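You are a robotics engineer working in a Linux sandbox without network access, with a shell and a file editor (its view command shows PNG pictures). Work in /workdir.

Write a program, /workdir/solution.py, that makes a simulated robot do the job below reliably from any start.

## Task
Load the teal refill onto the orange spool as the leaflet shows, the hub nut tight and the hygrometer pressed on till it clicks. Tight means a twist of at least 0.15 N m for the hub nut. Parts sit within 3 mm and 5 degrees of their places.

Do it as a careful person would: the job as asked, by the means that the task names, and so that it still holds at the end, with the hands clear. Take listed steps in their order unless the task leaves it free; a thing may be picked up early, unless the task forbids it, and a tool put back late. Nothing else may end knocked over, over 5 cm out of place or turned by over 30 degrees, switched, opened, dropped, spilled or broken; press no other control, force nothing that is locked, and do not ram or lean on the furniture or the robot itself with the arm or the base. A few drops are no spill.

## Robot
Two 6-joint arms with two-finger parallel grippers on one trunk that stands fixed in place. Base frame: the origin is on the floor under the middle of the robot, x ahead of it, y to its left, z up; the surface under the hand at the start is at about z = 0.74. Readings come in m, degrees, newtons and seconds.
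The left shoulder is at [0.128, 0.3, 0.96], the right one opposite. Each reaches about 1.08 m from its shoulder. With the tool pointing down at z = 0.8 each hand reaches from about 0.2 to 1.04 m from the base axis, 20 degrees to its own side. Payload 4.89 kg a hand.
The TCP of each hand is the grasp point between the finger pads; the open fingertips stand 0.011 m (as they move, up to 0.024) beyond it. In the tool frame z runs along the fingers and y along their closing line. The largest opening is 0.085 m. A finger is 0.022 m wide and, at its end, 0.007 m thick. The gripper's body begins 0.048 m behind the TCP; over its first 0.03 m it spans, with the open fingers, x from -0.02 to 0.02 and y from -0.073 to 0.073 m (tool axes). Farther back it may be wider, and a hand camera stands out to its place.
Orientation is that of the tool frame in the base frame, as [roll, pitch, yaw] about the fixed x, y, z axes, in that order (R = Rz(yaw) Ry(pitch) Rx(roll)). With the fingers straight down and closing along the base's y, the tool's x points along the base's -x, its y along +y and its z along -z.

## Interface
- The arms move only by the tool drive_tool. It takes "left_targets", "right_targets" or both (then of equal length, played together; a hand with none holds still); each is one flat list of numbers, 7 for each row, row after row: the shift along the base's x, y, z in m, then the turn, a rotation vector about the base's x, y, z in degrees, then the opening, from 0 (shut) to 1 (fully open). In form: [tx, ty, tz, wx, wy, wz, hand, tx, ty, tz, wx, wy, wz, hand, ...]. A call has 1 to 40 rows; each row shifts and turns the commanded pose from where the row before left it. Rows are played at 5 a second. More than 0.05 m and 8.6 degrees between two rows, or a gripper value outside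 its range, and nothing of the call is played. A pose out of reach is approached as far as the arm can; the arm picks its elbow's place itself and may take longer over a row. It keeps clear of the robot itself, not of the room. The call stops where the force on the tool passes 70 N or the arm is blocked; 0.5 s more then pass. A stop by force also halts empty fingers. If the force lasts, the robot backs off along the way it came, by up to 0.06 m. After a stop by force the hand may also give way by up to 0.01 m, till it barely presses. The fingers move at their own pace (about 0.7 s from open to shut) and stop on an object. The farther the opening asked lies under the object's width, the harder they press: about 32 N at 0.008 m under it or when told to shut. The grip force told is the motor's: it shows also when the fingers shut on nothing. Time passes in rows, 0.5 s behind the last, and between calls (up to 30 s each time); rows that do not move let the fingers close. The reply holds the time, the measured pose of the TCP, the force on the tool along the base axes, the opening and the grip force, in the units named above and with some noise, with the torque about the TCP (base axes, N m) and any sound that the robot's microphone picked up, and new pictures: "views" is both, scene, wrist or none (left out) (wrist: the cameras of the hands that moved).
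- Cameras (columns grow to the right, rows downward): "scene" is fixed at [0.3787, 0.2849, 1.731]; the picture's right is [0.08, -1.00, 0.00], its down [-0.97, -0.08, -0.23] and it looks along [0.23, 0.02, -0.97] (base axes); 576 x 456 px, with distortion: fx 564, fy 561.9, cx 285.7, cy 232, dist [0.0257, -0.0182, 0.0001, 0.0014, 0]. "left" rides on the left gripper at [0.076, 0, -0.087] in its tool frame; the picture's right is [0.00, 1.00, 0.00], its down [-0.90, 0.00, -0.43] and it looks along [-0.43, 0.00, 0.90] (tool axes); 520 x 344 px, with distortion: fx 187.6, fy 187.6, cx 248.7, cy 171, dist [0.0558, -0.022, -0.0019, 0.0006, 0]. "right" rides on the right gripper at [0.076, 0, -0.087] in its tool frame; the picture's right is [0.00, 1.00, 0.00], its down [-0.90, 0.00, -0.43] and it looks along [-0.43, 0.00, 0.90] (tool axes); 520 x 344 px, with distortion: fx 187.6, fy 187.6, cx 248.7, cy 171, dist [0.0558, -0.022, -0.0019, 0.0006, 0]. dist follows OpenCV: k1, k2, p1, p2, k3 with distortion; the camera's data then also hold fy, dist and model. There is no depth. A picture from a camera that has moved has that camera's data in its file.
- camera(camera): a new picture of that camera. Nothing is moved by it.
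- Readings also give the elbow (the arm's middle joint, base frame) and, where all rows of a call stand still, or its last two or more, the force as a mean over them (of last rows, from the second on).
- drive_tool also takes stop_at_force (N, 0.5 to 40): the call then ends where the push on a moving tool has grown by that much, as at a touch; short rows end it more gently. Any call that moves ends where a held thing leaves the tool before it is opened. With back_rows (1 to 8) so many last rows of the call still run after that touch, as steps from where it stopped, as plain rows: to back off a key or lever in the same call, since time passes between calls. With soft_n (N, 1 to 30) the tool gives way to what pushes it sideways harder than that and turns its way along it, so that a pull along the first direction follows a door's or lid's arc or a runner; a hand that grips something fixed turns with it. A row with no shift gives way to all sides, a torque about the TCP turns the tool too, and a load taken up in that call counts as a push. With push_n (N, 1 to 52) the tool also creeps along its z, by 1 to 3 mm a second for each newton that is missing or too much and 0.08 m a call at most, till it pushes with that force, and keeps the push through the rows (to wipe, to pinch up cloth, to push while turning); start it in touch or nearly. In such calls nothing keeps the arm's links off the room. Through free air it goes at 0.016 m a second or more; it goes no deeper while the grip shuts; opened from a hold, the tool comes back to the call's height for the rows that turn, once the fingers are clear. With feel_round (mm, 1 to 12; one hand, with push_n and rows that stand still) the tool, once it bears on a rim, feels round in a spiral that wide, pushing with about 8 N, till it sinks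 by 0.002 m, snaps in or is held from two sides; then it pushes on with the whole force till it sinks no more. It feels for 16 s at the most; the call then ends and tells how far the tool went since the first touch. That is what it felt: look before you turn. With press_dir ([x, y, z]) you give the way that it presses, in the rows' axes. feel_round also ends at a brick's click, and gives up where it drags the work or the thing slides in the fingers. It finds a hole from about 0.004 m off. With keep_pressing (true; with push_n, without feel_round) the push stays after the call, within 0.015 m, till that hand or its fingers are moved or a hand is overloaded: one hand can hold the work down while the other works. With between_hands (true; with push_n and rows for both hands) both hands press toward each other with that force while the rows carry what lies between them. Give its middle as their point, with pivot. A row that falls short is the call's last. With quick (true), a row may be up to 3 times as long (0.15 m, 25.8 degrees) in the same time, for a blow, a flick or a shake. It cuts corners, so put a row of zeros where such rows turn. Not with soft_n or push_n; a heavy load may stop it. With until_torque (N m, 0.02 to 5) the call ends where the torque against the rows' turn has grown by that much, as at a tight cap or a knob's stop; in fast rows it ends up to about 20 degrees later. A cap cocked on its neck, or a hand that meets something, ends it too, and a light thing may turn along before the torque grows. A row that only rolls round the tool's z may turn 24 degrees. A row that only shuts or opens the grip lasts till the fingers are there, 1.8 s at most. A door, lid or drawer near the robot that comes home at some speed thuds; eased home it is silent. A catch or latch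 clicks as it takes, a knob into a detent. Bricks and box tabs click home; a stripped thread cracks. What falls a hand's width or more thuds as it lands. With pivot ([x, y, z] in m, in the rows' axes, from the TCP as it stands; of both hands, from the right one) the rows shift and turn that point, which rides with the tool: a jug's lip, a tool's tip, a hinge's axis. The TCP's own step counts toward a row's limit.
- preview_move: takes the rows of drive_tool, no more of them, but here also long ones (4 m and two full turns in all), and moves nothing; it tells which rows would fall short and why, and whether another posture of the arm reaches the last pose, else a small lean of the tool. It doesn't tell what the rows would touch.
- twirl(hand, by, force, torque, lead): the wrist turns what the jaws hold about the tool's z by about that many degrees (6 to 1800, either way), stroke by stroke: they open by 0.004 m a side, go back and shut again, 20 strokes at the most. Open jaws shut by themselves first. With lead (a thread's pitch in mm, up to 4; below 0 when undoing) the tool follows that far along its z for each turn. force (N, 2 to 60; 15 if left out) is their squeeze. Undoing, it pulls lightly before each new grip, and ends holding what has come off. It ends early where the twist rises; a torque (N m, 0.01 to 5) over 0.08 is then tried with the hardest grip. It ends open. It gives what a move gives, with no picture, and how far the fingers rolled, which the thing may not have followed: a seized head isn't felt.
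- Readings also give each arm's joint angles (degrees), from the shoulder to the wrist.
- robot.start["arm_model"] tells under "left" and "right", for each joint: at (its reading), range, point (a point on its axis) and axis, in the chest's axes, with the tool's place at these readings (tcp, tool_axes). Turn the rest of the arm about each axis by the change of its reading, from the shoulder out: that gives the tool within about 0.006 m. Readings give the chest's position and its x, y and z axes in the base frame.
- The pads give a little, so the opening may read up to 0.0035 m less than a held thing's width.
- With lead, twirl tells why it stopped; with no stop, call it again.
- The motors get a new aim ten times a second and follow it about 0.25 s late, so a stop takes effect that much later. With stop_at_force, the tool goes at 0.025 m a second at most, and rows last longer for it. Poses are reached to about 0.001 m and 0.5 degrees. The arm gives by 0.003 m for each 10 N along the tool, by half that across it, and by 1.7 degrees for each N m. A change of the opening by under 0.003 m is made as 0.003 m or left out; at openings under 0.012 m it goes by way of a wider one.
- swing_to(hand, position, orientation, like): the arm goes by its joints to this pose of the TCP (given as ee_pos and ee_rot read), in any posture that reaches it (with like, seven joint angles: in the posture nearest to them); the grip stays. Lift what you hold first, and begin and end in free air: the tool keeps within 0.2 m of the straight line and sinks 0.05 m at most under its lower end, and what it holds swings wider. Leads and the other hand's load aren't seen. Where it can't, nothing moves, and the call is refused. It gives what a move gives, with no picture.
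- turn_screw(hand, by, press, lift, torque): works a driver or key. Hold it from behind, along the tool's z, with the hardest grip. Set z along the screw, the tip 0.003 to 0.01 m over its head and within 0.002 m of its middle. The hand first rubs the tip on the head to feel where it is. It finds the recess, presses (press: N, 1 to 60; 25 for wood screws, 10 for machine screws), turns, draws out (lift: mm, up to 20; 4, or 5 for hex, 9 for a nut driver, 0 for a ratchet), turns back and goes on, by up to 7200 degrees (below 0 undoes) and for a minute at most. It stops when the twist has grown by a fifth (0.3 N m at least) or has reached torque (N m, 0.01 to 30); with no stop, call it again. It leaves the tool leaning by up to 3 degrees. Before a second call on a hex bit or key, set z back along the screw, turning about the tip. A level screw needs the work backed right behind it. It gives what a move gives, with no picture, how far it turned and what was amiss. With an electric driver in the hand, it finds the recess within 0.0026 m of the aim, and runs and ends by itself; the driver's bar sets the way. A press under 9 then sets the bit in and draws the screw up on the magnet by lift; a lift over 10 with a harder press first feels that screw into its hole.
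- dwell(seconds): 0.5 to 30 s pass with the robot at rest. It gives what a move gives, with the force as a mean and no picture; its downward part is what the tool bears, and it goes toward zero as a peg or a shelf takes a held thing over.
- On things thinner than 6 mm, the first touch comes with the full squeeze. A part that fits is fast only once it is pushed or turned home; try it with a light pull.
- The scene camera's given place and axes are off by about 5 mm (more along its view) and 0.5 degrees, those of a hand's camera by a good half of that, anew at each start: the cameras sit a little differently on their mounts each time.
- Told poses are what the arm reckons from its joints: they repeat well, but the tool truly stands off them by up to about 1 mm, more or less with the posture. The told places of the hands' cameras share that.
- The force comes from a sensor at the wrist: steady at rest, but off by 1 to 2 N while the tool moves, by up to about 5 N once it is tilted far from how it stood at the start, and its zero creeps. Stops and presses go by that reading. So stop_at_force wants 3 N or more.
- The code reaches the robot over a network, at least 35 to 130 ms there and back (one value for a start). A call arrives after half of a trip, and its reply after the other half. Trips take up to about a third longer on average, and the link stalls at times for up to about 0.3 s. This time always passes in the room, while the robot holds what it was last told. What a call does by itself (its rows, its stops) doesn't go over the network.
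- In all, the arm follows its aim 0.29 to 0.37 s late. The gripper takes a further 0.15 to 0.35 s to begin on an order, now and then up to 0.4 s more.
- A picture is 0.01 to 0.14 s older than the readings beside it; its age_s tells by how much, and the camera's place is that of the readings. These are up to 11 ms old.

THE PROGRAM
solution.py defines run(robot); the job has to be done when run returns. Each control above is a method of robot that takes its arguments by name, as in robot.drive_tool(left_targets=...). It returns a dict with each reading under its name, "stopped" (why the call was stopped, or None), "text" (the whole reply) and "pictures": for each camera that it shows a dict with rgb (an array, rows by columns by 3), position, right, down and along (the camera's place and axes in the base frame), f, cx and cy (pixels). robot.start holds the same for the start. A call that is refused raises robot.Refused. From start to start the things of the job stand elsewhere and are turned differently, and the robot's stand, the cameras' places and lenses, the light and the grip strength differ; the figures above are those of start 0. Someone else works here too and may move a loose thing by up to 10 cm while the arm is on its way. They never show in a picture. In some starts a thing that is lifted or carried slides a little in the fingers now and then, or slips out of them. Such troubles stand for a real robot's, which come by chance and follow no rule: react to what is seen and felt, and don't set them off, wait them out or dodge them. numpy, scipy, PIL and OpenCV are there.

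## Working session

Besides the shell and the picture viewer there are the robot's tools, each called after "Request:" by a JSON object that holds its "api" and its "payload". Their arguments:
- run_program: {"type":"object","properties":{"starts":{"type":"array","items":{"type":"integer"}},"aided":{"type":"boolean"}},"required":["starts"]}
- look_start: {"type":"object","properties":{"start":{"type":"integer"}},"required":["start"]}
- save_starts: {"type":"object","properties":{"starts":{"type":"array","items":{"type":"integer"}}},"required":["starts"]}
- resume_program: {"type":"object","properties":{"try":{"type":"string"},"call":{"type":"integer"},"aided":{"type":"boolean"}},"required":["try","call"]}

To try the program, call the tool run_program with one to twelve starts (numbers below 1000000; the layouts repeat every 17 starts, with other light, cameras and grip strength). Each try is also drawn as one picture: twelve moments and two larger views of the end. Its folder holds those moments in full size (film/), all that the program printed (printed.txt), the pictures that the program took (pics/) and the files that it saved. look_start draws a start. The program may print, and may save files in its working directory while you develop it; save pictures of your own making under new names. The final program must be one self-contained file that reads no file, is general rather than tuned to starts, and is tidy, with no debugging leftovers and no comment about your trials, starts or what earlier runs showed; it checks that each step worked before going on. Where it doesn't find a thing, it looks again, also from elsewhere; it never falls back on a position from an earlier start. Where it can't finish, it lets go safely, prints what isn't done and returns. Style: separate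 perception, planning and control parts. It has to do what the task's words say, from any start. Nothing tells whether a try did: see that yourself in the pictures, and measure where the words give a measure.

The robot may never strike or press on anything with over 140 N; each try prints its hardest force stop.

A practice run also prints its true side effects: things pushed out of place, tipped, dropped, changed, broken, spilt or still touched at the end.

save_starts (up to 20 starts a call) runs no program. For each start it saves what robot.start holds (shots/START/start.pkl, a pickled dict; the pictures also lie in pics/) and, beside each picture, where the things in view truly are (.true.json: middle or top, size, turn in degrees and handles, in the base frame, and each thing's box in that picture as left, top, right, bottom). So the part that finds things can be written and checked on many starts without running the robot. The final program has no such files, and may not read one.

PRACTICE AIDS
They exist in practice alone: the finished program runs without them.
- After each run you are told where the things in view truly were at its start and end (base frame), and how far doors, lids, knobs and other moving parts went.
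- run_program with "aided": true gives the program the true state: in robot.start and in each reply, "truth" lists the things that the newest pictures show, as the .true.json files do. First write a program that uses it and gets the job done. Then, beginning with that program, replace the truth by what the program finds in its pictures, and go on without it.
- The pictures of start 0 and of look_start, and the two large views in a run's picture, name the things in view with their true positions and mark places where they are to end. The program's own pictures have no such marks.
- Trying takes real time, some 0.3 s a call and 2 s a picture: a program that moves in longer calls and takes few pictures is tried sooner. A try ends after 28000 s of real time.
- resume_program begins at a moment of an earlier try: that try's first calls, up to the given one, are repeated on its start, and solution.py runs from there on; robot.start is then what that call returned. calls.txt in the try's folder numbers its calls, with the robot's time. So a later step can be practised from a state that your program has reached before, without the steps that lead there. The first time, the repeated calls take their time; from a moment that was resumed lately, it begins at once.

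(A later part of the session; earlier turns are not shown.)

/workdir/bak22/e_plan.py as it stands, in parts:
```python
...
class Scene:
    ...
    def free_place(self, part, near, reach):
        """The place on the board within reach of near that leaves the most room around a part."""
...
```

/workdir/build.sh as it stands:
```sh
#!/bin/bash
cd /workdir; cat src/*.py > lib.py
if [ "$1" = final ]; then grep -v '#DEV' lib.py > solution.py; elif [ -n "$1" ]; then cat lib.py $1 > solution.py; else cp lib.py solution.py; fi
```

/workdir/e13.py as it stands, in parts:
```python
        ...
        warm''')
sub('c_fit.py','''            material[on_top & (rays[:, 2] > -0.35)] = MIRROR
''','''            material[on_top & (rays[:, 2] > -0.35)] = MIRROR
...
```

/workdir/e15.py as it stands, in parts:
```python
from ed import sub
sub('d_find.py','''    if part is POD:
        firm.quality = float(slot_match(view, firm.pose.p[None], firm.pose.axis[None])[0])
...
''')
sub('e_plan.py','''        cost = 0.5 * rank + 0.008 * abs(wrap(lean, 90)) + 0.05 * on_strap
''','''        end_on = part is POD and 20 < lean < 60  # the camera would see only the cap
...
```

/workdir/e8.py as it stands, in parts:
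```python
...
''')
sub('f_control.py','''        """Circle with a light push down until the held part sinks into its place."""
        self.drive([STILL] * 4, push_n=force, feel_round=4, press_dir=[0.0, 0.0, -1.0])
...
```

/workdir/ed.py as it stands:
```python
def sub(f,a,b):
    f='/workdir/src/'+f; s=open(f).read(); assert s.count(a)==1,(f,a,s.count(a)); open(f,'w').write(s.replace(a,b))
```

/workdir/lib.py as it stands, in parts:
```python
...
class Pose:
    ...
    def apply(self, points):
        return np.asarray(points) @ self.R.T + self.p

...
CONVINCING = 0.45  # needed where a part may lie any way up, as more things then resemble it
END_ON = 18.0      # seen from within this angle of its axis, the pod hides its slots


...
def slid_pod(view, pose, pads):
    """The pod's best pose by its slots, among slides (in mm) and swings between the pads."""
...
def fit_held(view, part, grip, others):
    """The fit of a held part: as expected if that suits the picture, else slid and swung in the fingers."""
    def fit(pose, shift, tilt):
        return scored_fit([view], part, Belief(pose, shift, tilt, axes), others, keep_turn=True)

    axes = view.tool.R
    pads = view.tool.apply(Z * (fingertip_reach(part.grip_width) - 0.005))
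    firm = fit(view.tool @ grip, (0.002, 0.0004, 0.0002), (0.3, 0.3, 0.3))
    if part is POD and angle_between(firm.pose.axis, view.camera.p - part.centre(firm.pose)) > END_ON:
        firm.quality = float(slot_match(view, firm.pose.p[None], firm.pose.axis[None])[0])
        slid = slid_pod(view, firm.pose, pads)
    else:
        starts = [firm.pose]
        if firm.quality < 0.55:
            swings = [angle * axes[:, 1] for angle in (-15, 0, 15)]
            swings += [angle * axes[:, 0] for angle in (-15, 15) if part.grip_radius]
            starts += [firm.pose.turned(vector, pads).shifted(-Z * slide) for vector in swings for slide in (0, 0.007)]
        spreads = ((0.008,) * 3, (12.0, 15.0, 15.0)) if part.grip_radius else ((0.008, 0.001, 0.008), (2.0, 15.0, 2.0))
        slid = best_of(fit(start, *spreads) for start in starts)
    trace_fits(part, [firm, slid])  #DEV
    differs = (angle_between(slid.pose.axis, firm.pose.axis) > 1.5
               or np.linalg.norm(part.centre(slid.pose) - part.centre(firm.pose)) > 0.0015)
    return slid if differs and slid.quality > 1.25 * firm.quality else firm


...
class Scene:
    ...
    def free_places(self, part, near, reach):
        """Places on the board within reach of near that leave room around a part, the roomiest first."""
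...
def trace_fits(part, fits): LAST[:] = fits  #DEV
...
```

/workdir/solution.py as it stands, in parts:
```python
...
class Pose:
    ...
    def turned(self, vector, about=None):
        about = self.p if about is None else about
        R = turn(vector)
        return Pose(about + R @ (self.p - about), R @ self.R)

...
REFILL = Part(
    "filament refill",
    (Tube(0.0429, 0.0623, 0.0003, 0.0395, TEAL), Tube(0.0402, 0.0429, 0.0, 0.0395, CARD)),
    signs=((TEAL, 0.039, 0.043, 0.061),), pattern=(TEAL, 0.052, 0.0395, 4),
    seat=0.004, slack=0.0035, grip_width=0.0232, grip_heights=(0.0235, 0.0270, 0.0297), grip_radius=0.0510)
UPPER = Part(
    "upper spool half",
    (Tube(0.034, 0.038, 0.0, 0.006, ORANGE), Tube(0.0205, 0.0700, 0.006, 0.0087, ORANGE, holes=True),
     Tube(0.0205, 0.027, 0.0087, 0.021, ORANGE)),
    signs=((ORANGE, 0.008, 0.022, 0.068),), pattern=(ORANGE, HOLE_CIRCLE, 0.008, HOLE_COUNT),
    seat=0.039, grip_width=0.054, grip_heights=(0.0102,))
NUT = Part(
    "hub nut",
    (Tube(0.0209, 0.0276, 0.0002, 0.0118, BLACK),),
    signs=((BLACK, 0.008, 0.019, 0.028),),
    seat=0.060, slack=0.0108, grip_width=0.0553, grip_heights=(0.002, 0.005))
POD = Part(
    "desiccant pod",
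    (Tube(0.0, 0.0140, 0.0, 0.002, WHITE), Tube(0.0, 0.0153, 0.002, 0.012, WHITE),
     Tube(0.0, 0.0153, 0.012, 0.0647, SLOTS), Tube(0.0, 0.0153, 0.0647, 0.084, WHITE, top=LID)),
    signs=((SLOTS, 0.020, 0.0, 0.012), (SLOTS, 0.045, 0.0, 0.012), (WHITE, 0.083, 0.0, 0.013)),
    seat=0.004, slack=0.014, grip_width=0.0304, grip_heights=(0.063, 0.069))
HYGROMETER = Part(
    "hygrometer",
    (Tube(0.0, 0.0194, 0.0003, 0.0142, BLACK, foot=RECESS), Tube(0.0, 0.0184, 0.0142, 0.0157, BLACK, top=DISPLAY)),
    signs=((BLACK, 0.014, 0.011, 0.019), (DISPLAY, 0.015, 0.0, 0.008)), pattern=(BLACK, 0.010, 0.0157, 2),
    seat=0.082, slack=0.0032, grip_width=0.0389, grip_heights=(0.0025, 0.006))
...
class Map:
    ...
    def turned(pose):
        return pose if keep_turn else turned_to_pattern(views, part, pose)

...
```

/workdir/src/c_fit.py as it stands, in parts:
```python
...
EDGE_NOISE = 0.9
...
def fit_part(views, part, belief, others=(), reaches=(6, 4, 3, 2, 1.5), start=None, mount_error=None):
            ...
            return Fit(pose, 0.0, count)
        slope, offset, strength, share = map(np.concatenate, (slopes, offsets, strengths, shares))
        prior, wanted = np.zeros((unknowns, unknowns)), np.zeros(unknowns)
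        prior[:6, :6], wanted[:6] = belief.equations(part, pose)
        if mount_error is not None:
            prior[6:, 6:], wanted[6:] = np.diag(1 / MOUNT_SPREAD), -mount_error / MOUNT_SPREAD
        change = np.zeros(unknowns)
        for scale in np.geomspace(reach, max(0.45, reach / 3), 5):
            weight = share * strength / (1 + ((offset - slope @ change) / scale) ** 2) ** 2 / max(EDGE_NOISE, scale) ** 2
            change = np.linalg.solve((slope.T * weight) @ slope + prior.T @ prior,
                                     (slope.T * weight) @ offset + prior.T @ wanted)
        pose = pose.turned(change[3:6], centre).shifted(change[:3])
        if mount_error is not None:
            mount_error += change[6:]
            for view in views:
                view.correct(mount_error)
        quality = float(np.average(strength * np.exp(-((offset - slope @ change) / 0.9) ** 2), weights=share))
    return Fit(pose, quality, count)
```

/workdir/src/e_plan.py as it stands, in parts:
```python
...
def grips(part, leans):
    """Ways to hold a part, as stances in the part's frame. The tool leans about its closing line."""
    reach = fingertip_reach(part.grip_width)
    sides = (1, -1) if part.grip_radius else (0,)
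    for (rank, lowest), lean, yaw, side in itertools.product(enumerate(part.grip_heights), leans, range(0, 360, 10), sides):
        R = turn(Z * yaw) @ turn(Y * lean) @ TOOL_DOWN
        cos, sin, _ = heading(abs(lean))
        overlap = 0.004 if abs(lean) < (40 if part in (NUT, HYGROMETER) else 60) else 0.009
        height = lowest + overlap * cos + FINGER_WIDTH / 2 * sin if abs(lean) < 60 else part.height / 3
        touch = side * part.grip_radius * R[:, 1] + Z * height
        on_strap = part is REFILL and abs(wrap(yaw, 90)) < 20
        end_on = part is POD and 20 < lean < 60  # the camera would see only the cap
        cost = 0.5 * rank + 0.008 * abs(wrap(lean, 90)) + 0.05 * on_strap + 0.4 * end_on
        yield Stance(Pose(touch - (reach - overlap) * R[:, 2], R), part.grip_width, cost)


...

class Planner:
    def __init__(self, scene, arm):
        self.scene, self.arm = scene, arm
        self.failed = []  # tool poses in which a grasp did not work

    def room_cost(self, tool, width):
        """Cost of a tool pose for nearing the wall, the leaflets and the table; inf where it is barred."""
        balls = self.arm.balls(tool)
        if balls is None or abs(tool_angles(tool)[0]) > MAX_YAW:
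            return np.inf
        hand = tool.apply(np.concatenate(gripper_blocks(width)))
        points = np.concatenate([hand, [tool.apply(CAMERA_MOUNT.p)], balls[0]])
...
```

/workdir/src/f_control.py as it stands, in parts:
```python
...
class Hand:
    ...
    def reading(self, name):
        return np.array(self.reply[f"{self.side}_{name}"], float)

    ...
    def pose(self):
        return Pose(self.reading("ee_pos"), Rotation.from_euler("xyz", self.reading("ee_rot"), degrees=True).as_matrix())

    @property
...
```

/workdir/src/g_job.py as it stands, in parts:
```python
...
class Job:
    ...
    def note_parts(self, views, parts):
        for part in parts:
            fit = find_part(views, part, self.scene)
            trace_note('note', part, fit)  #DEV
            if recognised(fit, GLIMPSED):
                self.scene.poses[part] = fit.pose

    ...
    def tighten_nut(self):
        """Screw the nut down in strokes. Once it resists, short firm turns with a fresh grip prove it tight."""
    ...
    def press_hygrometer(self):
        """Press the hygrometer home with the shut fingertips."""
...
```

```bash
cd /workdir && cat src/g_job.py
```

```text
# =============================================================================
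# The job
# =============================================================================

PARKED = (0.42, -0.25, 1.10)
CLEAR_HEIGHT = 0.90
REST_HEIGHT = 1.05
SURVEY_PLACES = ((-0.08, 0.08), (0.08, 0.04), (0.10, -0.16), (-0.10, -0.12))
UPRIGHT_LEANS = range(-45, 46, 5)
SIDE_LEANS = (-90, -80, -70, -45, 45, 70, 80, 90)
AFFORDABLE = 1.5
ATTEMPTS = 14
TOUCH = 4.0
SPOOL_COMES_ALONG = 3.8
SEATING_FORCE = 8.0
RUNNING_PUSH = 8.0
SEAT_TORQUE = 0.12
PROOF_PUSH = 14.0
PROOF_TURN = 9.0
PROOF_TORQUE = 0.4
AMPLY_TIGHT = 0.26
TIGHT = 0.18
MAX_STROKES = 12
THREAD_PITCH = 0.0035
COCKED_HEIGHT = 0.0045
NUT_CLEAR = NUT.grip_width + 0.016
CLICK_FORCE = 24.0


class Job:
    def __init__(self, robot):
        self.robot = robot
        self.hand = Hand(robot, "left")
        self.scene = self.planner = self.mount_error = self.load = None
        self.overview = []
        self.fastened = set()
        self.interrupted = False

    # ----- the order of work -----

    def work(self):
        self.persist("find the board", self.find_work_place)
        self.persist("set up the lower spool half", self.set_up)
        for part in PARTS[1:]:
            self.persist(f"mount the {part.name}", functools.partial(self.mount, part))

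    def persist(self, name, step):
        """Repeat a step until it has seen that its result holds."""
        for _ in range(ATTEMPTS):
            try:
                if self.interrupted:
                    self.recover()
                if step():
                    return
            except (Setback, ValueError) as setback:
                print(f"{name}: {setback}")
                self.interrupted = True
        raise Setback(f"could not {name}")

    def recover(self):
        """Rise clear of the work, with the part if it is still held."""
        if self.load and not self.hand.holds(self.load.part):
            self.scene.poses[self.load.part] = settled(self.scene, self.load.part, self.hand.pose @ self.load.grip)
            self.scene.fallen |= {self.load.part}.intersection(SMALL_PARTS)
            self.load = None
        if not self.load and self.hand.opening == 0.0:
            self.hand.set_opening(self.hand.width + 0.006)
        self.hand.feel(self.hand.pose.shifted(Z * max(0.002, CLEAR_HEIGHT - self.hand.pose.p[2])), 15.0)
        self.interrupted = False

    def withdraw(self):
        """Put down what is still held and take the hand away."""
        if self.load:
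            self.set_aside()
        if self.planner:
            self.travel(self.planner.home(tool_pose(Z * REST_HEIGHT)))
        return True

    def report(self):
        mounted = self.scene.mounted if self.scene else []
        undone = [part.name for part in PARTS
                  if part not in mounted or (part in (NUT, HYGROMETER) and part not in self.fastened)]
        print("Not done: " + ", ".join(undone) if undone else "The spool is loaded.")

    # ----- moving and looking -----

    def travel(self, goal):
        corners = self.planner.route(self.hand.pose, goal, max(self.hand.width, self.hand.opening), self.load)
        self.hand.move(*corners, goal, step=0.025 if self.load else 0.04)

    def view(self):
        view = View(self.hand.picture(), self.mount_error, self.hand.width)
        trace_view(view)  #DEV
        return view

    def past_load(self, view):
        return view.behind(self.load.part, view.tool @ self.load.grip) if self.load else view

    def look_at(self, target, yaws=(-25.0, 25.0), distance=0.12):
        if not self.load:
            self.hand.opening = MAX_OPENING
        views = []
        for yaw in sorted(yaws, reverse=tool_angles(self.hand.pose)[0] > 0):
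            self.travel(self.planner.viewpoint(target, yaw, distance))
            views.append(self.past_load(self.view()))
        return views

    def survey(self, yaw=0.0):
        return [view for x, y in SURVEY_PLACES for view in self.look_at(self.scene.board.apply([x, y, 0]), [yaw], 0.18)]

    def find_work_place(self):
        Hand(self.robot, "right").move(tool_pose(PARKED))
        board, clearness = find_board([View(self.robot.camera(camera="scene")["pictures"]["scene"]), self.view()])
        if clearness < 0.15:
            self.hand.move(self.hand.pose.shifted([0.03, -0.04, 0.0]))
            raise Setback("the board is not in sight")
        self.scene = Scene(board)
        self.planner = Planner(self.scene, ArmShape(self.robot.start))
        self.overview = self.survey()
        board, clearness = find_board(self.overview)
        if clearness < 0.3:
            raise Setback("the board is not where it seemed to be")
        self.scene.board = board
        return True

    def note_parts(self, views, parts):
        for part in parts:
            fit = find_part(views, part, self.scene)
            trace_note('note', part, fit)  #DEV
            if recognised(fit, GLIMPSED):
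                self.scene.poses[part] = fit.pose

    def locate(self, part):
        """Find a loose part anew: where it was last seen, then near there, then anywhere."""
        hint, least = (CONVINCING, CONVINCING) if part in self.scene.fallen else (GLIMPSED, RECOGNISED)
        for yaw, proof in ((0.0, CONVINCING), (0.0, CONVINCING), (50.0, least), (-50.0, least)):
            if part not in self.scene.poses:
                self.note_parts(self.survey(yaw), [part])
            if part not in self.scene.poses:
                continue
            guess = self.scene.poses.pop(part)
            views = self.look_at(part.centre(guess), (yaw - 25, yaw + 25))
            fit = examine(views, part, guess, self.scene)
            trace_note('locate', part, fit)  #DEV
            if recognised(fit) and fit.pose.tilt > 2.0:  # a slant is only told well by views from all around
                views += self.look_at(part.centre(fit.pose), (-85.0, 85.0))
                fit = examine(views, part, fit.pose, self.scene)
                trace_note('locate', part, fit)  #DEV
            if recognised(fit, proof) and still_there(views[-1], part, fit.pose, self.scene.bodies()):
                self.scene.poses[part] = fit.pose
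                return
            fit = find_part(views[-1:], part, self.scene, near=guess.p)
            trace_note('near', part, fit)  #DEV
            if recognised(fit, hint):
                self.scene.poses[part] = fit.pose
        self.scene.fallen |= {part}.intersection(SMALL_PARTS)
        raise Setback(f"the {part.name} is not in sight")

    def sight_spool(self, views):
        """Check where the spool stands, if need be from elsewhere. Returns the views that show it."""
        elsewhere = itertools.product((0.0, 60.0, -60.0), (0.12, -0.12))
        while not follow_spool(views, self.scene):
            yaw, side = next(elsewhere, (None, None))
            if yaw is None:
                raise Setback("the spool is not in sight")
            views = self.look_at(self.scene.poses[LOWER].p + side * heading(yaw + 90), [yaw], 0.24)
        trace_note('spool', LOWER, Fit(self.scene.poses[LOWER], LAST[0].quality, LAST[0].count))  #DEV
        return views

    def check_grip(self):
        """See how the load sits in the fingers. Returns the view of what lies beyond it."""
        part, grip, view = self.load.part, self.load.grip, self.view()
        fit = fit_held(view, part, grip, self.scene.bodies())
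        trace_note('held', part, fit, view.tool @ grip)  #DEV
        if recognised(fit, GLIMPSED):
            self.load.grip = view.tool.inverse() @ fit.pose
        return self.past_load(view)

    # ----- handling -----

    def pick(self, part, stance):
        pose = self.scene.poses[part]
        self.hand.opening = stance.opening
        self.travel(stance.tool.shifted(-APPROACH * stance.tool.axis))
        if not still_there(self.view(), part, pose, self.scene.bodies(part)):
            raise Setback(f"the {part.name} has moved")
        free_force = self.hand.reading("force")[2]
        self.hand.feel(stance.tool, TOUCH)
        if np.linalg.norm(self.hand.pose.p - stance.tool.p) < 0.004:
            self.hand.set_opening(0.0)
        if not self.hand.holds(part):
            self.planner.failed.append(stance.tool)
            raise Setback(f"the fingers did not get round the {part.name}")
        grip = self.hand.pose.inverse() @ self.scene.poses.pop(part)
        grip.p[1] = (stance.tool.inverse() @ pose).p[1]  # closing fingers centre the part
        self.load = Load(part, grip)
        off_board = self.scene.beyond_board(part.centre(pose)) > 0.03
        drift = 0.008 * off_board * unit((self.scene.board.p - pose.p) * [1, 1, 0])
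        self.hand.move(self.hand.pose.shifted(Z * 0.02 + drift), step=0.005)
        if not self.hand.holds(part):
            raise Setback(f"the {part.name} slipped out")
        if part in SMALL_PARTS and free_force - self.hand.reading("force")[2] > SPOOL_COMES_ALONG:
            self.load = None
            self.planner.failed.append(stance.tool)
            self.hand.move(stance.tool, step=0.005)
            raise Setback(f"what was lifted is too heavy for the {part.name}")

    def plan_grasp(self, part, leans=UPRIGHT_LEANS, by_foot=False):
        pose = self.scene.poses[part]
        stance = self.planner.grasp(part, part.flipped(pose) if by_foot else pose, leans)
        trace_plan('grasp', stance)  #DEV
        return stance if stance and stance.cost < AFFORDABLE else None

    def plan_release(self, places):
        stance = self.planner.release(self.load, places, tool_angles(self.hand.pose)[0])
        trace_plan('release', stance)  #DEV
        return stance

    def plan_seating(self):
        stance = self.plan_release(self.scene.seats(self.load.part))
        if stance is None:
            raise Setback(f"the {self.load.part.name} cannot be mounted as it is held")
        return stance

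    def let_go(self, opening, pose):
        part, self.load = self.load.part, None
        self.scene.poses[part] = pose
        self.hand.set_opening(opening)
        self.hand.feel(self.hand.pose.shifted(Z * 0.03), 10.0)

    def set_down(self, places):
        """Put the held part down on the board at one of these poses or, failing that, as it is held."""
        def plan():
            return self.plan_release(places) or self.planner.plain_release(self.load, places[0])

        self.travel(plan().tool.shifted(Z * 0.025))
        self.check_grip()
        stance = plan()
        self.hand.move(stance.tool.shifted(Z * 0.015))
        free_force = self.hand.reading("force")[2]
        self.hand.feel(stance.tool.shifted(-Z * 0.012), TOUCH, step=0.002)
        self.hand.ease_off(free_force)
        self.let_go(stance.opening, settled(self.scene, self.load.part, self.hand.pose @ self.load.grip))

    def set_aside(self):
        """Put the held part where there is room around it, as nearly upright as the grip allows."""
        part, slant = self.load.part, angle_between(self.load.grip.axis, -Z)
        places = self.scene.free_places(part, self.scene.board.p, 0.2)
        poses = [upright(places[0], yaw) for yaw in range(0, 360, 20)]
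        if part in SMALL_PARTS and slant > 90 + MAX_RELEASE_LEAN:
            poses = [part.flipped(pose) for pose in poses]
        elif part in SMALL_PARTS and slant > MAX_RELEASE_LEAN:
            poses = [self.planner.side_rest(self.load, places)]
        self.set_down(poses)

    # ----- the steps -----

    def set_up(self):
        """Calibrate the camera on the lower half, and see that this stands level and well on the board."""
        if self.load:
            self.set_aside()
        if LOWER not in self.scene.poses:
            self.note_parts(self.overview, (UPPER, LOWER))
        if LOWER not in self.scene.poses:
            self.overview = self.survey(40.0)
            raise Setback("the lower spool half is not in sight")
        guess = self.scene.poses.pop(LOWER)
        views = self.look_at(LOWER.centre(guess), (-100.0, 0.0, 100.0))
        error, fit = calibrate(views, guess, self.scene)
        trace_note(f'calibrate {np.round(error*[1e3,1e3,1e3,1,1,1],2)}', LOWER, fit)  #DEV
        if fit.quality < 0.45 or not all(still_there(view, LOWER, fit.pose, self.scene.bodies()) for view in views):
            self.overview = self.survey()
            raise Setback("the lower spool half has moved")
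        self.mount_error, self.scene.poses[LOWER] = error, fit.pose
        for view in self.overview:
            view.correct(error)
        self.scene.board = find_board(self.overview)[0] or self.scene.board
        self.note_parts(self.overview, [part for part in (UPPER, REFILL, NUT, HYGROMETER, POD) if part not in self.scene.poses])
        if fit.pose.tilt < 2.0 and self.scene.beyond_board(fit.pose.p) < -0.015:
            self.scene.mounted = [LOWER]
            return True
        stance = self.plan_grasp(LOWER)
        if stance is None:
            raise Setback("the lower spool half is out of reach")
        self.pick(LOWER, stance)
        self.set_down([upright(self.scene.free_places(LOWER, fit.pose.p, 0.046)[0], fit.pose.yaw)])
        return False

    def mount(self, part):
        """One round of work on a part. Returns whether it was seen to be in place and fastened."""
        if not self.load and self.is_mounted(part):
            if part in self.fastened or part not in (NUT, HYGROMETER):
                return True
            self.scene.mounted.remove(part)
            self.tighten_nut() if part is NUT else self.press_hygrometer()
            return False
        self.fastened.discard(part)
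        if not self.load:
            self.locate(part)
            if self.scene.is_seated(part, self.scene.poses[part]):
                return False
            stance = self.plan_grasp(part)
            if stance is None:
                return self.bring_within_reach(part)
            self.pick(part, stance)
        self.insert(part)
        return False

    def bring_within_reach(self, part):
        """Move a part that cannot be taken as its mounting needs to a free place; if upside down, onto its side."""
        by_foot = self.scene.poses[part].tilt > 100
        stance = self.plan_grasp(part, SIDE_LEANS, by_foot) or self.plan_grasp(part, UPRIGHT_LEANS, by_foot)
        if stance is None:
            if self.scene.off_axis(part.centre(self.scene.poses[part])) < UPPER.radius + part.radius + 0.02:
                self.slide_spool()
            raise Setback(f"the {part.name} is out of reach")
        self.pick(part, stance)
        self.set_aside()
        return False

    def slide_spool(self):
        """Take the spool by the top of its hub and slide it to where there is more room around it."""
        whole, pose = self.scene.spool
        hub = pose.p + Z * (NUT.seat + 0.002 + fingertip_reach(LOWER.grip_width))
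        tool = tool_pose(hub, np.mean(self.planner.turning_range(hub, NUT_CLEAR)))
        self.hand.opening = NUT_CLEAR
        self.travel(tool.shifted(Z * 0.04))
        if not self.hand.feel(tool, TOUCH):
            self.hand.set_opening(0.0)
            self.hand.feel(tool.shifted(self.scene.free_places(whole, pose.p, 0.04)[0] - pose.p), 10.0)
            self.scene.move_spool(pose.shifted((self.hand.pose.p - hub) * [1, 1, 0]))

    def is_mounted(self, part):
        """If a part was last seen at its seat, look whether it sits there."""
        pose = self.scene.poses.get(part)
        if pose is None or self.scene.off_axis(pose.p) > NEAR_SEAT or pose.tilt > 90:
            return False
        views = self.look_at(self.scene.seat(part).p + Z * part.height, distance=0.08)
        self.scene.mounted.append(part)
        if follow_spool(views, self.scene):
            fit = fit_seated(views, part, self.scene)
            trace_note('seated', part, fit, self.scene.seat(part))  #DEV
            if recognised(fit):
                self.scene.poses[part] = fit.pose
                if self.scene.is_seated(part, fit.pose, part in self.fastened):
                    return True
        self.scene.mounted.remove(part)
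        return False

    def insert(self, part):
        """Bring the held part over the spool, line it up by sight and lower it onto its seat."""
        clearance = Z * (self.scene.spool[0].height + 0.008 - part.seat)
        yaw = 135.0 if part is NUT else 0.0
        stance = self.planner.release(self.load, self.scene.seats(part), yaw)
        self.load.tries += 1
        if stance is None or self.load.tries > 2:
            self.set_aside()
            return
        self.travel(self.planner.stand_off(stance.tool.shifted(clearance), part))
        views = self.sight_spool([self.check_grip()])
        self.travel(self.plan_seating().tool.shifted(clearance))
        seen = follow_spool([*views, self.check_grip()], self.scene)
        seen and trace_note('spool', LOWER, Fit(self.scene.poses[LOWER], LAST[0].quality, LAST[0].count))  #DEV
        stance = self.plan_seating()
        if not seen or np.linalg.norm(stance.tool.p + clearance - self.hand.pose.p) > 0.02:
            raise Setback(f"the spool or the {part.name} has shifted")
        self.hand.move(stance.tool.shifted(clearance), step=0.01)
        free_force = self.hand.reading("force")[2]
        self.lower(part, stance.tool)
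        self.hand.ease_off(free_force)
        if part is NUT:
            self.tighten_nut()
        else:
            self.let_go(stance.opening, self.scene.seat(part, (self.hand.pose @ self.load.grip).yaw))

    def lower(self, part, seated_tool):
        """Go down until the held part bears on its seat; if it catches on a rim, feel round for the way in."""
        def clicked():
            return part is HYGROMETER and self.hand.clicks > clicks

        def shortfall():
            trace_plan(f'lower {1000*(self.hand.pose.p[2]-seated_tool.p[2]):.1f}', None)  #DEV
            return self.hand.pose.p[2] - seated_tool.p[2] - part.slack

        clicks, force = self.hand.clicks, TOUCH if part is REFILL else SEATING_FORCE
        step = 0.002 if part in (NUT, HYGROMETER) else 0.004
        seated = self.hand.feel(seated_tool.shifted(-Z * 0.007), force, step)
        if seated and not clicked() and shortfall() > 0:
            sank = self.hand.feel_round(force) > 0.0025
            seated = shortfall() < 0.002 * sank
        if not (seated or clicked()):
            raise Setback(f"the {part.name} did not find its seat")
        if part is HYGROMETER and (clicked() or self.hand.press(CLICK_FORCE)):
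            self.fastened.add(HYGROMETER)

    def tighten_nut(self):
        """Screw the nut down in strokes. Once it resists, short firm turns with a fresh grip prove it tight."""
        def is_down():
            return self.scene.poses[NUT].p[2] - self.scene.seat(NUT).p[2] < COCKED_HEIGHT

        resisted, proofs = False, []
        for _ in range(MAX_STROKES):
            if resisted:
                proofs.append(self.turn_nut(-PROOF_TURN, PROOF_PUSH, PROOF_TORQUE))
                if max(proofs) > (AMPLY_TIGHT if len(proofs) < 3 else TIGHT):
                    self.fastened.add(NUT)
                    break
                resisted = proofs[-1] > SEAT_TORQUE
            elif self.turn_nut(-360.0, RUNNING_PUSH, SEAT_TORQUE) >= SEAT_TORQUE:
                resisted = is_down()
                if not resisted:
                    self.turn_nut(360.0, RUNNING_PUSH, PROOF_TORQUE)
        self.hand.feel(self.hand.pose.shifted(Z * 0.03), 10.0)
        if NUT not in self.fastened and is_down():
            self.scene.poses[NUT] = NUT.flipped(self.scene.poses[NUT])
            raise Setback("the hub nut does not take the thread this way up")

    def take_nut(self, angle):
        """Close the upright hand on the nut where it sits on the hub, with the most room for a turn by angle."""
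        place = self.scene.poses[NUT].p + Z * (0.0025 + fingertip_reach(NUT.grip_width))
        self.hand.opening = NUT_CLEAR
        tool = tool_pose(place, self.planner.turning_range(place, NUT_CLEAR)[int(angle < 0)])
        if np.linalg.norm(self.hand.pose.p - place) < 0.015:
            self.hand.move(tool)
        else:
            self.travel(tool.shifted(Z * 0.025))
            self.hand.feel(tool, TOUCH)
        self.hand.set_opening(0.0)
        if not self.hand.holds(NUT):
            raise Setback("the fingers did not close on the hub nut")
        self.load = Load(NUT, self.hand.pose.inverse() @ self.scene.poses.pop(NUT))

    def turn_nut(self, angle, push, torque):
        """One stroke, as far as there is room, ending with open fingers. Returns the twist, torque at the most."""
        if not self.load:
            self.take_nut(angle)
        start, free_force, free_torque = self.hand.pose, self.hand.reading("force")[2], self.hand.reading("ft_torque")[2]
        nut, (yaw, lean) = start @ self.load.grip, tool_angles(start)
        low, high = self.planner.turning_range(start.p, NUT.grip_width)
        if np.linalg.norm(lean) > 4:
            low = max(low, yaw - 60.0)
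        try:
            stopped = self.hand.screw(np.clip(yaw + angle, min(low, yaw), max(high, yaw)) - yaw, nut.p, push, torque)
            twist = torque if stopped else self.hand.reading("ft_torque")[2] - free_torque
            self.hand.ease_off(free_force)
        finally:
            x, y, by_hand = (self.hand.pose @ self.load.grip).p
            by_thread = nut.p[2] + THREAD_PITCH * (tool_angles(self.hand.pose)[0] - yaw) / 360
            height = self.scene.seat(NUT).p[2]
            height += np.clip(max(by_hand, by_thread) - height, 0.0, NUT.slack)
            self.load, self.scene.poses[NUT] = None, upright([x, y, height])
        trace_plan(f'stroke {tool_angles(self.hand.pose)[0] - yaw:.0f} {stopped} T{twist:.2f} z {1000*(by_hand-self.scene.seat(NUT).p[2]):.1f} {1000*(height-self.scene.seat(NUT).p[2]):.1f}', None)  #DEV
        self.hand.set_opening(NUT_CLEAR)
        return twist

    def press_hygrometer(self):
        """Press the hygrometer home with the shut fingertips."""
        top = self.scene.poses[HYGROMETER].p + Z * (HYGROMETER.height + fingertip_reach(0.0))
        self.hand.set_opening(0.0)
        self.travel(tool_pose(top + Z * 0.012))
        clicks = self.hand.clicks
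        if not self.hand.feel(tool_pose(top - Z * 0.005), TOUCH, step=0.002):
            raise Setback("the fingertips missed the hygrometer")
        if self.hand.clicks > clicks or self.hand.press(1.4 * CLICK_FORCE):
            self.fastened.add(HYGROMETER)
        self.hand.move(tool_pose(top + Z * 0.03), step=0.01)


def run(robot):
    job = Job(robot)
    trace_job(job)  #DEV
    for phase in (job.work, functools.partial(job.persist, "withdraw", job.withdraw)):
        try:
            phase()
        except Setback as setback:
            print(setback)
    job.report()
```

```bash
cd /workdir && cat src/z_dev.py inject2.py sm.sh ed.py
```

```text
import pickle, time  #DEV
STATE = dict(n=0, truth={})  #DEV
def tlog(*a):  #DEV
    with open('trace.txt', 'a') as f: print(*a, file=f)  #DEV
def trace(hand, options):  #DEV
    r = hand.reply; s = hand.side  #DEV
    extra = [l[:220] for l in r['text'].split('\n') if not l.startswith(('clock', 'left_', 'right_', 'chest', 'left joints', 'right joints', 'stops so', 'hardest'))]  #DEV
    extra = ['TOUCH' if 'force on the tool changed by as much' in l else l for l in extra]  #DEV
    yaw, lean = tool_angles(hand.pose)  #DEV
    tlog('   ', r['clock'], s[0], r[s + '_ee_pos'], f'y{yaw:.0f} l{np.linalg.norm(lean):.1f}', 'F', r[s + '_force'], 'T', r[s + '_ft_torque'][2], 'w', r[s + '_width'], r[s + '_grip_force'], {k: v for k, v in options.items() if k not in ('pivot', 'press_dir')} or '', *extra)  #DEV
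LAST=[]  #DEV
def trace_fits(part, fits): LAST[:] = fits  #DEV
def trace_job(job):  #DEV
    STATE['job'] = job; camera = job.robot.camera  #DEV
    def wrapped(**k):  #DEV
        r = camera(**k); STATE['last'] = r  #DEV
        STATE['truth'].update({t['name']: t for t in r.get('truth') or []})  #DEV
        return r  #DEV
    job.hand.picture = lambda: wrapped(camera='left')['pictures']['left']  #DEV
def trace_view(view):  #DEV
    job = STATE['job']; STATE['n'] += 1; sc = job.scene  #DEV
    raw = lambda p: (p.p, p.R)  #DEV
    pickle.dump(dict(picture=STATE['last']['pictures']['left'], truth=STATE['last'].get('truth'), error=job.mount_error, width=job.hand.width, load=job.load and (job.load.part.name, raw(job.load.grip)), board=sc and raw(sc.board), poses=sc and {p.name: raw(q) for p, q in sc.poses.items()}, mounted=sc and [p.name for p in sc.mounted]), open(f"view{STATE['n']:03d}.pkl", 'wb'))  #DEV
def trace_note(tag, part, fit, expected=None):  #DEV
    if fit is None: return tlog(f"[{STATE['n']}]", tag, part.name, 'NONE')  #DEV
    out = f"[{STATE['n']}] {tag} {part.name} q{fit.quality:.2f} n{fit.count} c{np.round(part.centre(fit.pose), 4)} tilt {fit.pose.tilt:.1f} yaw {fit.pose.yaw:.0f}"  #DEV
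    if expected is not None: out += f" vs exp {np.round(1000 * (part.centre(fit.pose) - part.centre(expected)), 1)} {angle_between(fit.pose.axis, expected.axis):.1f}"  #DEV
    if tag == 'held': out += f" firm/slid {LAST[0].quality:.2f}/{LAST[1].quality:.2f}"  #DEV
    t = STATE['truth'].get(part.name)  #DEV
    if t: out += f" | ERR {np.round(1000 * (part.centre(fit.pose) - t['centre']), 1)} true tilt {t['tilt']} yaw {t['yaw']}"  #DEV
    tlog(out)  #DEV
def trace_plan(tag, stance):  #DEV
    tlog(tag, '' if stance is None else f'{np.round(stance.tool.p, 4)} y{tool_angles(stance.tool)[0]:.0f} l{np.linalg.norm(tool_angles(stance.tool)[1]):.0f} o{stance.opening:.3f} c{stance.cost:.2f}')  #DEV


def run(robot, _run=run):
    rng = np.random.default_rng(int(abs(robot.start["pictures"]["scene"]["position"][0]) * 1e6) + SEED)
    left = dict(TOSSES); insert, plan = Job.insert, Job.plan_grasp
    blocked = {PARTS[int(rng.choice([3, 5]))]: 3} if BLOCK else {}

    def inserting(self, part):
        if not left.get(part.name) or angle_between(self.load.grip.axis, -Z) > 20:
            return insert(self, part)
        left[part.name] -= 1
        place = self.scene.free_place(part, self.scene.board.apply([-0.04, 0.06, 0]), 0.04)
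        yaw = rng.uniform(-55, -45)
        tool = tool_pose(place + Z * rng.uniform(0.11, 0.13), yaw)
        self.travel(tool)
        self.hand.move(tool_pose(tool.p, yaw, rng.uniform(72, 88) * heading(yaw + 90) * SIGN))
        self.hand.set_opening(part.grip_width + 0.015); self.hand.drive([STILL] * 8)
        self.hand.move(tool.shifted(Z * 0.03)); self.hand.set_opening(0.0)
        r = robot.camera(camera='scene'); r2 = robot.camera(camera='left')
        t = [t for t in (r.get('truth') or []) + (r2.get('truth') or []) if t['name'] == part.name]
        print('DROP', part.name, t and (t[0]['centre'], t[0]['tilt']))
        tlog('DROP', part.name, t and (t[0]['centre'], t[0]['tilt']))
        raise Setback('inj')

    def planning(self, part, *a, **k):
        if blocked.get(part):
            blocked[part] -= 1
            if not blocked[part]:
                tlog('SLIDE'); self.slide_spool(); raise Setback('slid')
            return None
        return plan(self, part, *a, **k)
    Job.insert, Job.plan_grasp = inserting, planning
    _run(robot)


SEED, SIGN, BLOCK = 3, 1, True
ATTEMPTS = 20
TOSSES = {"hub nut": 1, "desiccant pod": 1, "hygrometer": 2}
#!/bin/bash
# sm.sh NNN : one line per start of a run
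for r in runs/$1_*; do echo "${r#runs/}: $(cat $r/printed.txt | sed 's/stopped in row.*left the tool.*/SLIP/; s/mount the //; s/ spool half//g; s/desiccant //g; s/filament //g' | tr '\n' '|' | cut -c1-400) T=$(grep '^stroke' $r/trace.txt | tail -1 | awk '{print $4}') n=$(grep -c '^stroke' $r/trace.txt) $(grep -o 'heard: [a-z]*' $r/trace.txt | sed 's/heard: //' | tr '\n' ' ')"; done
def sub(f,a,b):
    f='/workdir/src/'+f; s=open(f).read(); assert s.count(a)==1,(f,a,s.count(a)); open(f,'w').write(s.replace(a,b))
```

```bash
cd /workdir && cat > e16.py <<'EOF'
from ed import sub
sub('d_find.py','''        slid = slid_pod(view, firm.pose, pads)
    else:''','''        slid = slid_pod(view, firm.pose, pads)
        if slid.quality < SLOTS_MATCH:
            return firm
    else:''')
sub('d_find.py','''END_ON = 18.0      # seen from within this angle of its axis, the pod hides its slots
''','''SLOTS_MATCH = 0.5  # a weaker match of the pod's slots may be chance
END_ON = 18.0      # seen from within this angle of its axis, the pod hides its slots
''')
sub('d_find.py','''        if slid.quality < SLOTS_MATCH:
            return firm
''','''        if slid.quality < SLOTS_MATCH:
            trace_fits(part, [firm, slid])  #DEV
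            return firm
''')
s=open('inject2.py').read()
s=s.replace("self.scene.free_place(part, self.scene.board.apply([-0.04, 0.06, 0]), 0.04)","self.scene.free_places(part, self.scene.board.apply([-0.04, 0.06, 0]), 0.04)[0]")
open('inject2.py','w').write(s)
EOF
python3 e16.py && ./build.sh && python3 -c "import ast;ast.parse(open('solution.py').read())"
grep -v '#DEV' lib.py | awk 'length>120{print NR": "length}' ; python3 -m pyflakes --version 2>&1 | head -1
```

```text
654: 121
1198: 124
1382: 121
1727: 128
1883: 121
python3.13: No module named pyflakes
```

```bash
cd /workdir && cat > e17.py <<'EOF'
from ed import sub
sub('c_fit.py','''            weight = share * strength / (1 + ((offset - slope @ change) / scale) ** 2) ** 2 / max(EDGE_NOISE, scale) ** 2
''','''            misfit = (offset - slope @ change) / scale
            weight = share * strength / (1 + misfit ** 2) ** 2 / max(EDGE_NOISE, scale) ** 2
''')
sub('e_plan.py','''    for (rank, lowest), lean, yaw, side in itertools.product(enumerate(part.grip_heights), leans, range(0, 360, 10), sides):
''','''    yaws = range(0, 360, 10)
    for (rank, lowest), lean, yaw, side in itertools.product(enumerate(part.grip_heights), leans, yaws, sides):
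''')
sub('f_control.py','''        return Pose(self.reading("ee_pos"), Rotation.from_euler("xyz", self.reading("ee_rot"), degrees=True).as_matrix())
''','''        orientation = Rotation.from_euler("xyz", self.reading("ee_rot"), degrees=True)
        return Pose(self.reading("ee_pos"), orientation.as_matrix())
''')
sub('g_job.py','''        self.note_parts(self.overview, [part for part in (UPPER, REFILL, NUT, HYGROMETER, POD) if part not in self.scene.poses])
''','''        unseen = [part for part in (UPPER, REFILL, NUT, HYGROMETER, POD) if part not in self.scene.poses]
        self.note_parts(self.overview, unseen)
''')
sub('g_job.py','''        start, free_force, free_torque = self.hand.pose, self.hand.reading("force")[2], self.hand.reading("ft_torque")[2]
''','''        start = self.hand.pose
        free_force, free_torque = self.hand.reading("force")[2], self.hand.reading("ft_torque")[2]
''')
sub('g_job.py','''            self.tighten_nut() if part is NUT else self.press_hygrometer()
''','''            fasten = self.tighten_nut if part is NUT else self.press_hygrometer
            fasten()
''')
sub('g_job.py','''PARKED = (0.42, -0.25, 1.10)
CLEAR_HEIGHT = 0.90
REST_HEIGHT = 1.05
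SURVEY_PLACES = ((-0.08, 0.08), (0.08, 0.04), (0.10, -0.16), (-0.10, -0.12))
UPRIGHT_LEANS = range(-45, 46, 5)
SIDE_LEANS = (-90, -80, -70, -45, 45, 70, 80, 90)
AFFORDABLE = 1.5
ATTEMPTS = 14
TOUCH = 4.0
SPOOL_COMES_ALONG = 3.8
SEATING_FORCE = 8.0
RUNNING_PUSH = 8.0
SEAT_TORQUE = 0.12
PROOF_PUSH = 14.0
PROOF_TURN = 9.0
PROOF_TORQUE = 0.4
AMPLY_TIGHT = 0.26
TIGHT = 0.18
MAX_STROKES = 12
THREAD_PITCH = 0.0035
COCKED_HEIGHT = 0.0045
NUT_CLEAR = NUT.grip_width + 0.016
CLICK_FORCE = 24.0
''','''PARKED = (0.42, -0.25, 1.10)  # where the right hand waits, out of the scene camera's way
CLEAR_HEIGHT = 0.90
REST_HEIGHT = 1.05
SURVEY_PLACES = ((-0.08, 0.08), (0.08, 0.04), (0.10, -0.16), (-0.10, -0.12))  # in the board's frame
UPRIGHT_LEANS = range(-45, 46, 5)
SIDE_LEANS = (-90, -80, -70, -45, 45, 70, 80, 90)
AFFORDABLE = 1.5  # highest cost of a grasp that is still tried
ATTEMPTS = 14

TOUCH = 4.0
SPOOL_COMES_ALONG = 3.8  # a weight that no small part has by itself
SEATING_FORCE = 8.0
CLICK_FORCE = 24.0

# The hand's push keeps the spool from turning on the board while the nut is turned.
RUNNING_PUSH = 8.0
SEAT_TORQUE = 0.12
PROOF_PUSH = 14.0
PROOF_TURN = 9.0
PROOF_TORQUE = 0.4
AMPLY_TIGHT = 0.26
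TIGHT = 0.18
MAX_STROKES = 12
THREAD_PITCH = 0.0035
COCKED_HEIGHT = 0.0045  # a nut that resists higher up than this sits askew on the thread
NUT_CLEAR = NUT.grip_width + 0.016
''')
sub('g_job.py','''class Job:
    def __init__''','''class Job:
    """The whole task. The left hand does the work, with its own camera as its eye."""

    def __init__''')
sub('e_plan.py','''class Planner:
    def __init__''','''class Planner:
    """Chooses tool poses and ways that keep hand, camera and wrist clear of the room and the parts."""

    def __init__''')
EOF
python3 e17.py && ./build.sh final && cp solution.py final_try.py && ./build.sh && awk 'length>120{print NR": "length}' final_try.py; cat > unused.py <<'EOF'
import ast,re,sys
src=open('final_try.py').read(); t=ast.parse(src)
names=[]
for n in ast.walk(t):
    if isinstance(n,(ast.FunctionDef,ast.ClassDef)): names.append(n.name)
    if isinstance(n,ast.Name) and isinstance(n.ctx,ast.Store): names.append(n.id)
    if isinstance(n,ast.alias): names.append(n.asname or n.name)
    if isinstance(n,ast.arg): names.append(n.arg)
    if isinstance(n,ast.Attribute) and isinstance(n.ctx,ast.Store): names.append(n.attr)
for n in sorted(set(names)):
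    if len(re.findall(r'\b'+re.escape(n)+r'\b',src))<2: print('once:',n)
# unused locals
for f in ast.walk(t):
    if isinstance(f,ast.FunctionDef):
        st={n.id for n in ast.walk(f) if isinstance(n,ast.Name) and isinstance(n.ctx,ast.Store)}|{a.arg for a in f.args.args}
        ld={n.id for n in ast.walk(f) if isinstance(n,ast.Name) and isinstance(n.ctx,ast.Load)}
        u=st-ld-{'_','self'}
        if u: print(f.name,u)
# undefined globals
import builtins
defined=set(names)|set(dir(builtins))|{h.name for h in ast.walk(t) if isinstance(h,ast.ExceptHandler)}
print('undefined',{n.id for n in ast.walk(t) if isinstance(n,ast.Name)}-defined)
EOF
python3 unused.py; wc -l final_try.py; tail -15 final_try.py
```

```text
once: __matmul__
undefined set()
1934 final_try.py
        if not self.hand.feel(tool_pose(top - Z * 0.005), TOUCH, step=0.002):
            raise Setback("the fingertips missed the hygrometer")
        if self.hand.clicks > clicks or self.hand.press(1.4 * CLICK_FORCE):
            self.fastened.add(HYGROMETER)
        self.hand.move(tool_pose(top + Z * 0.03), step=0.01)


def run(robot):
    job = Job(robot)
    for phase in (job.work, functools.partial(job.persist, "withdraw", job.withdraw)):
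        try:
            phase()
        except Setback as setback:
            print(setback)
    job.report()
```

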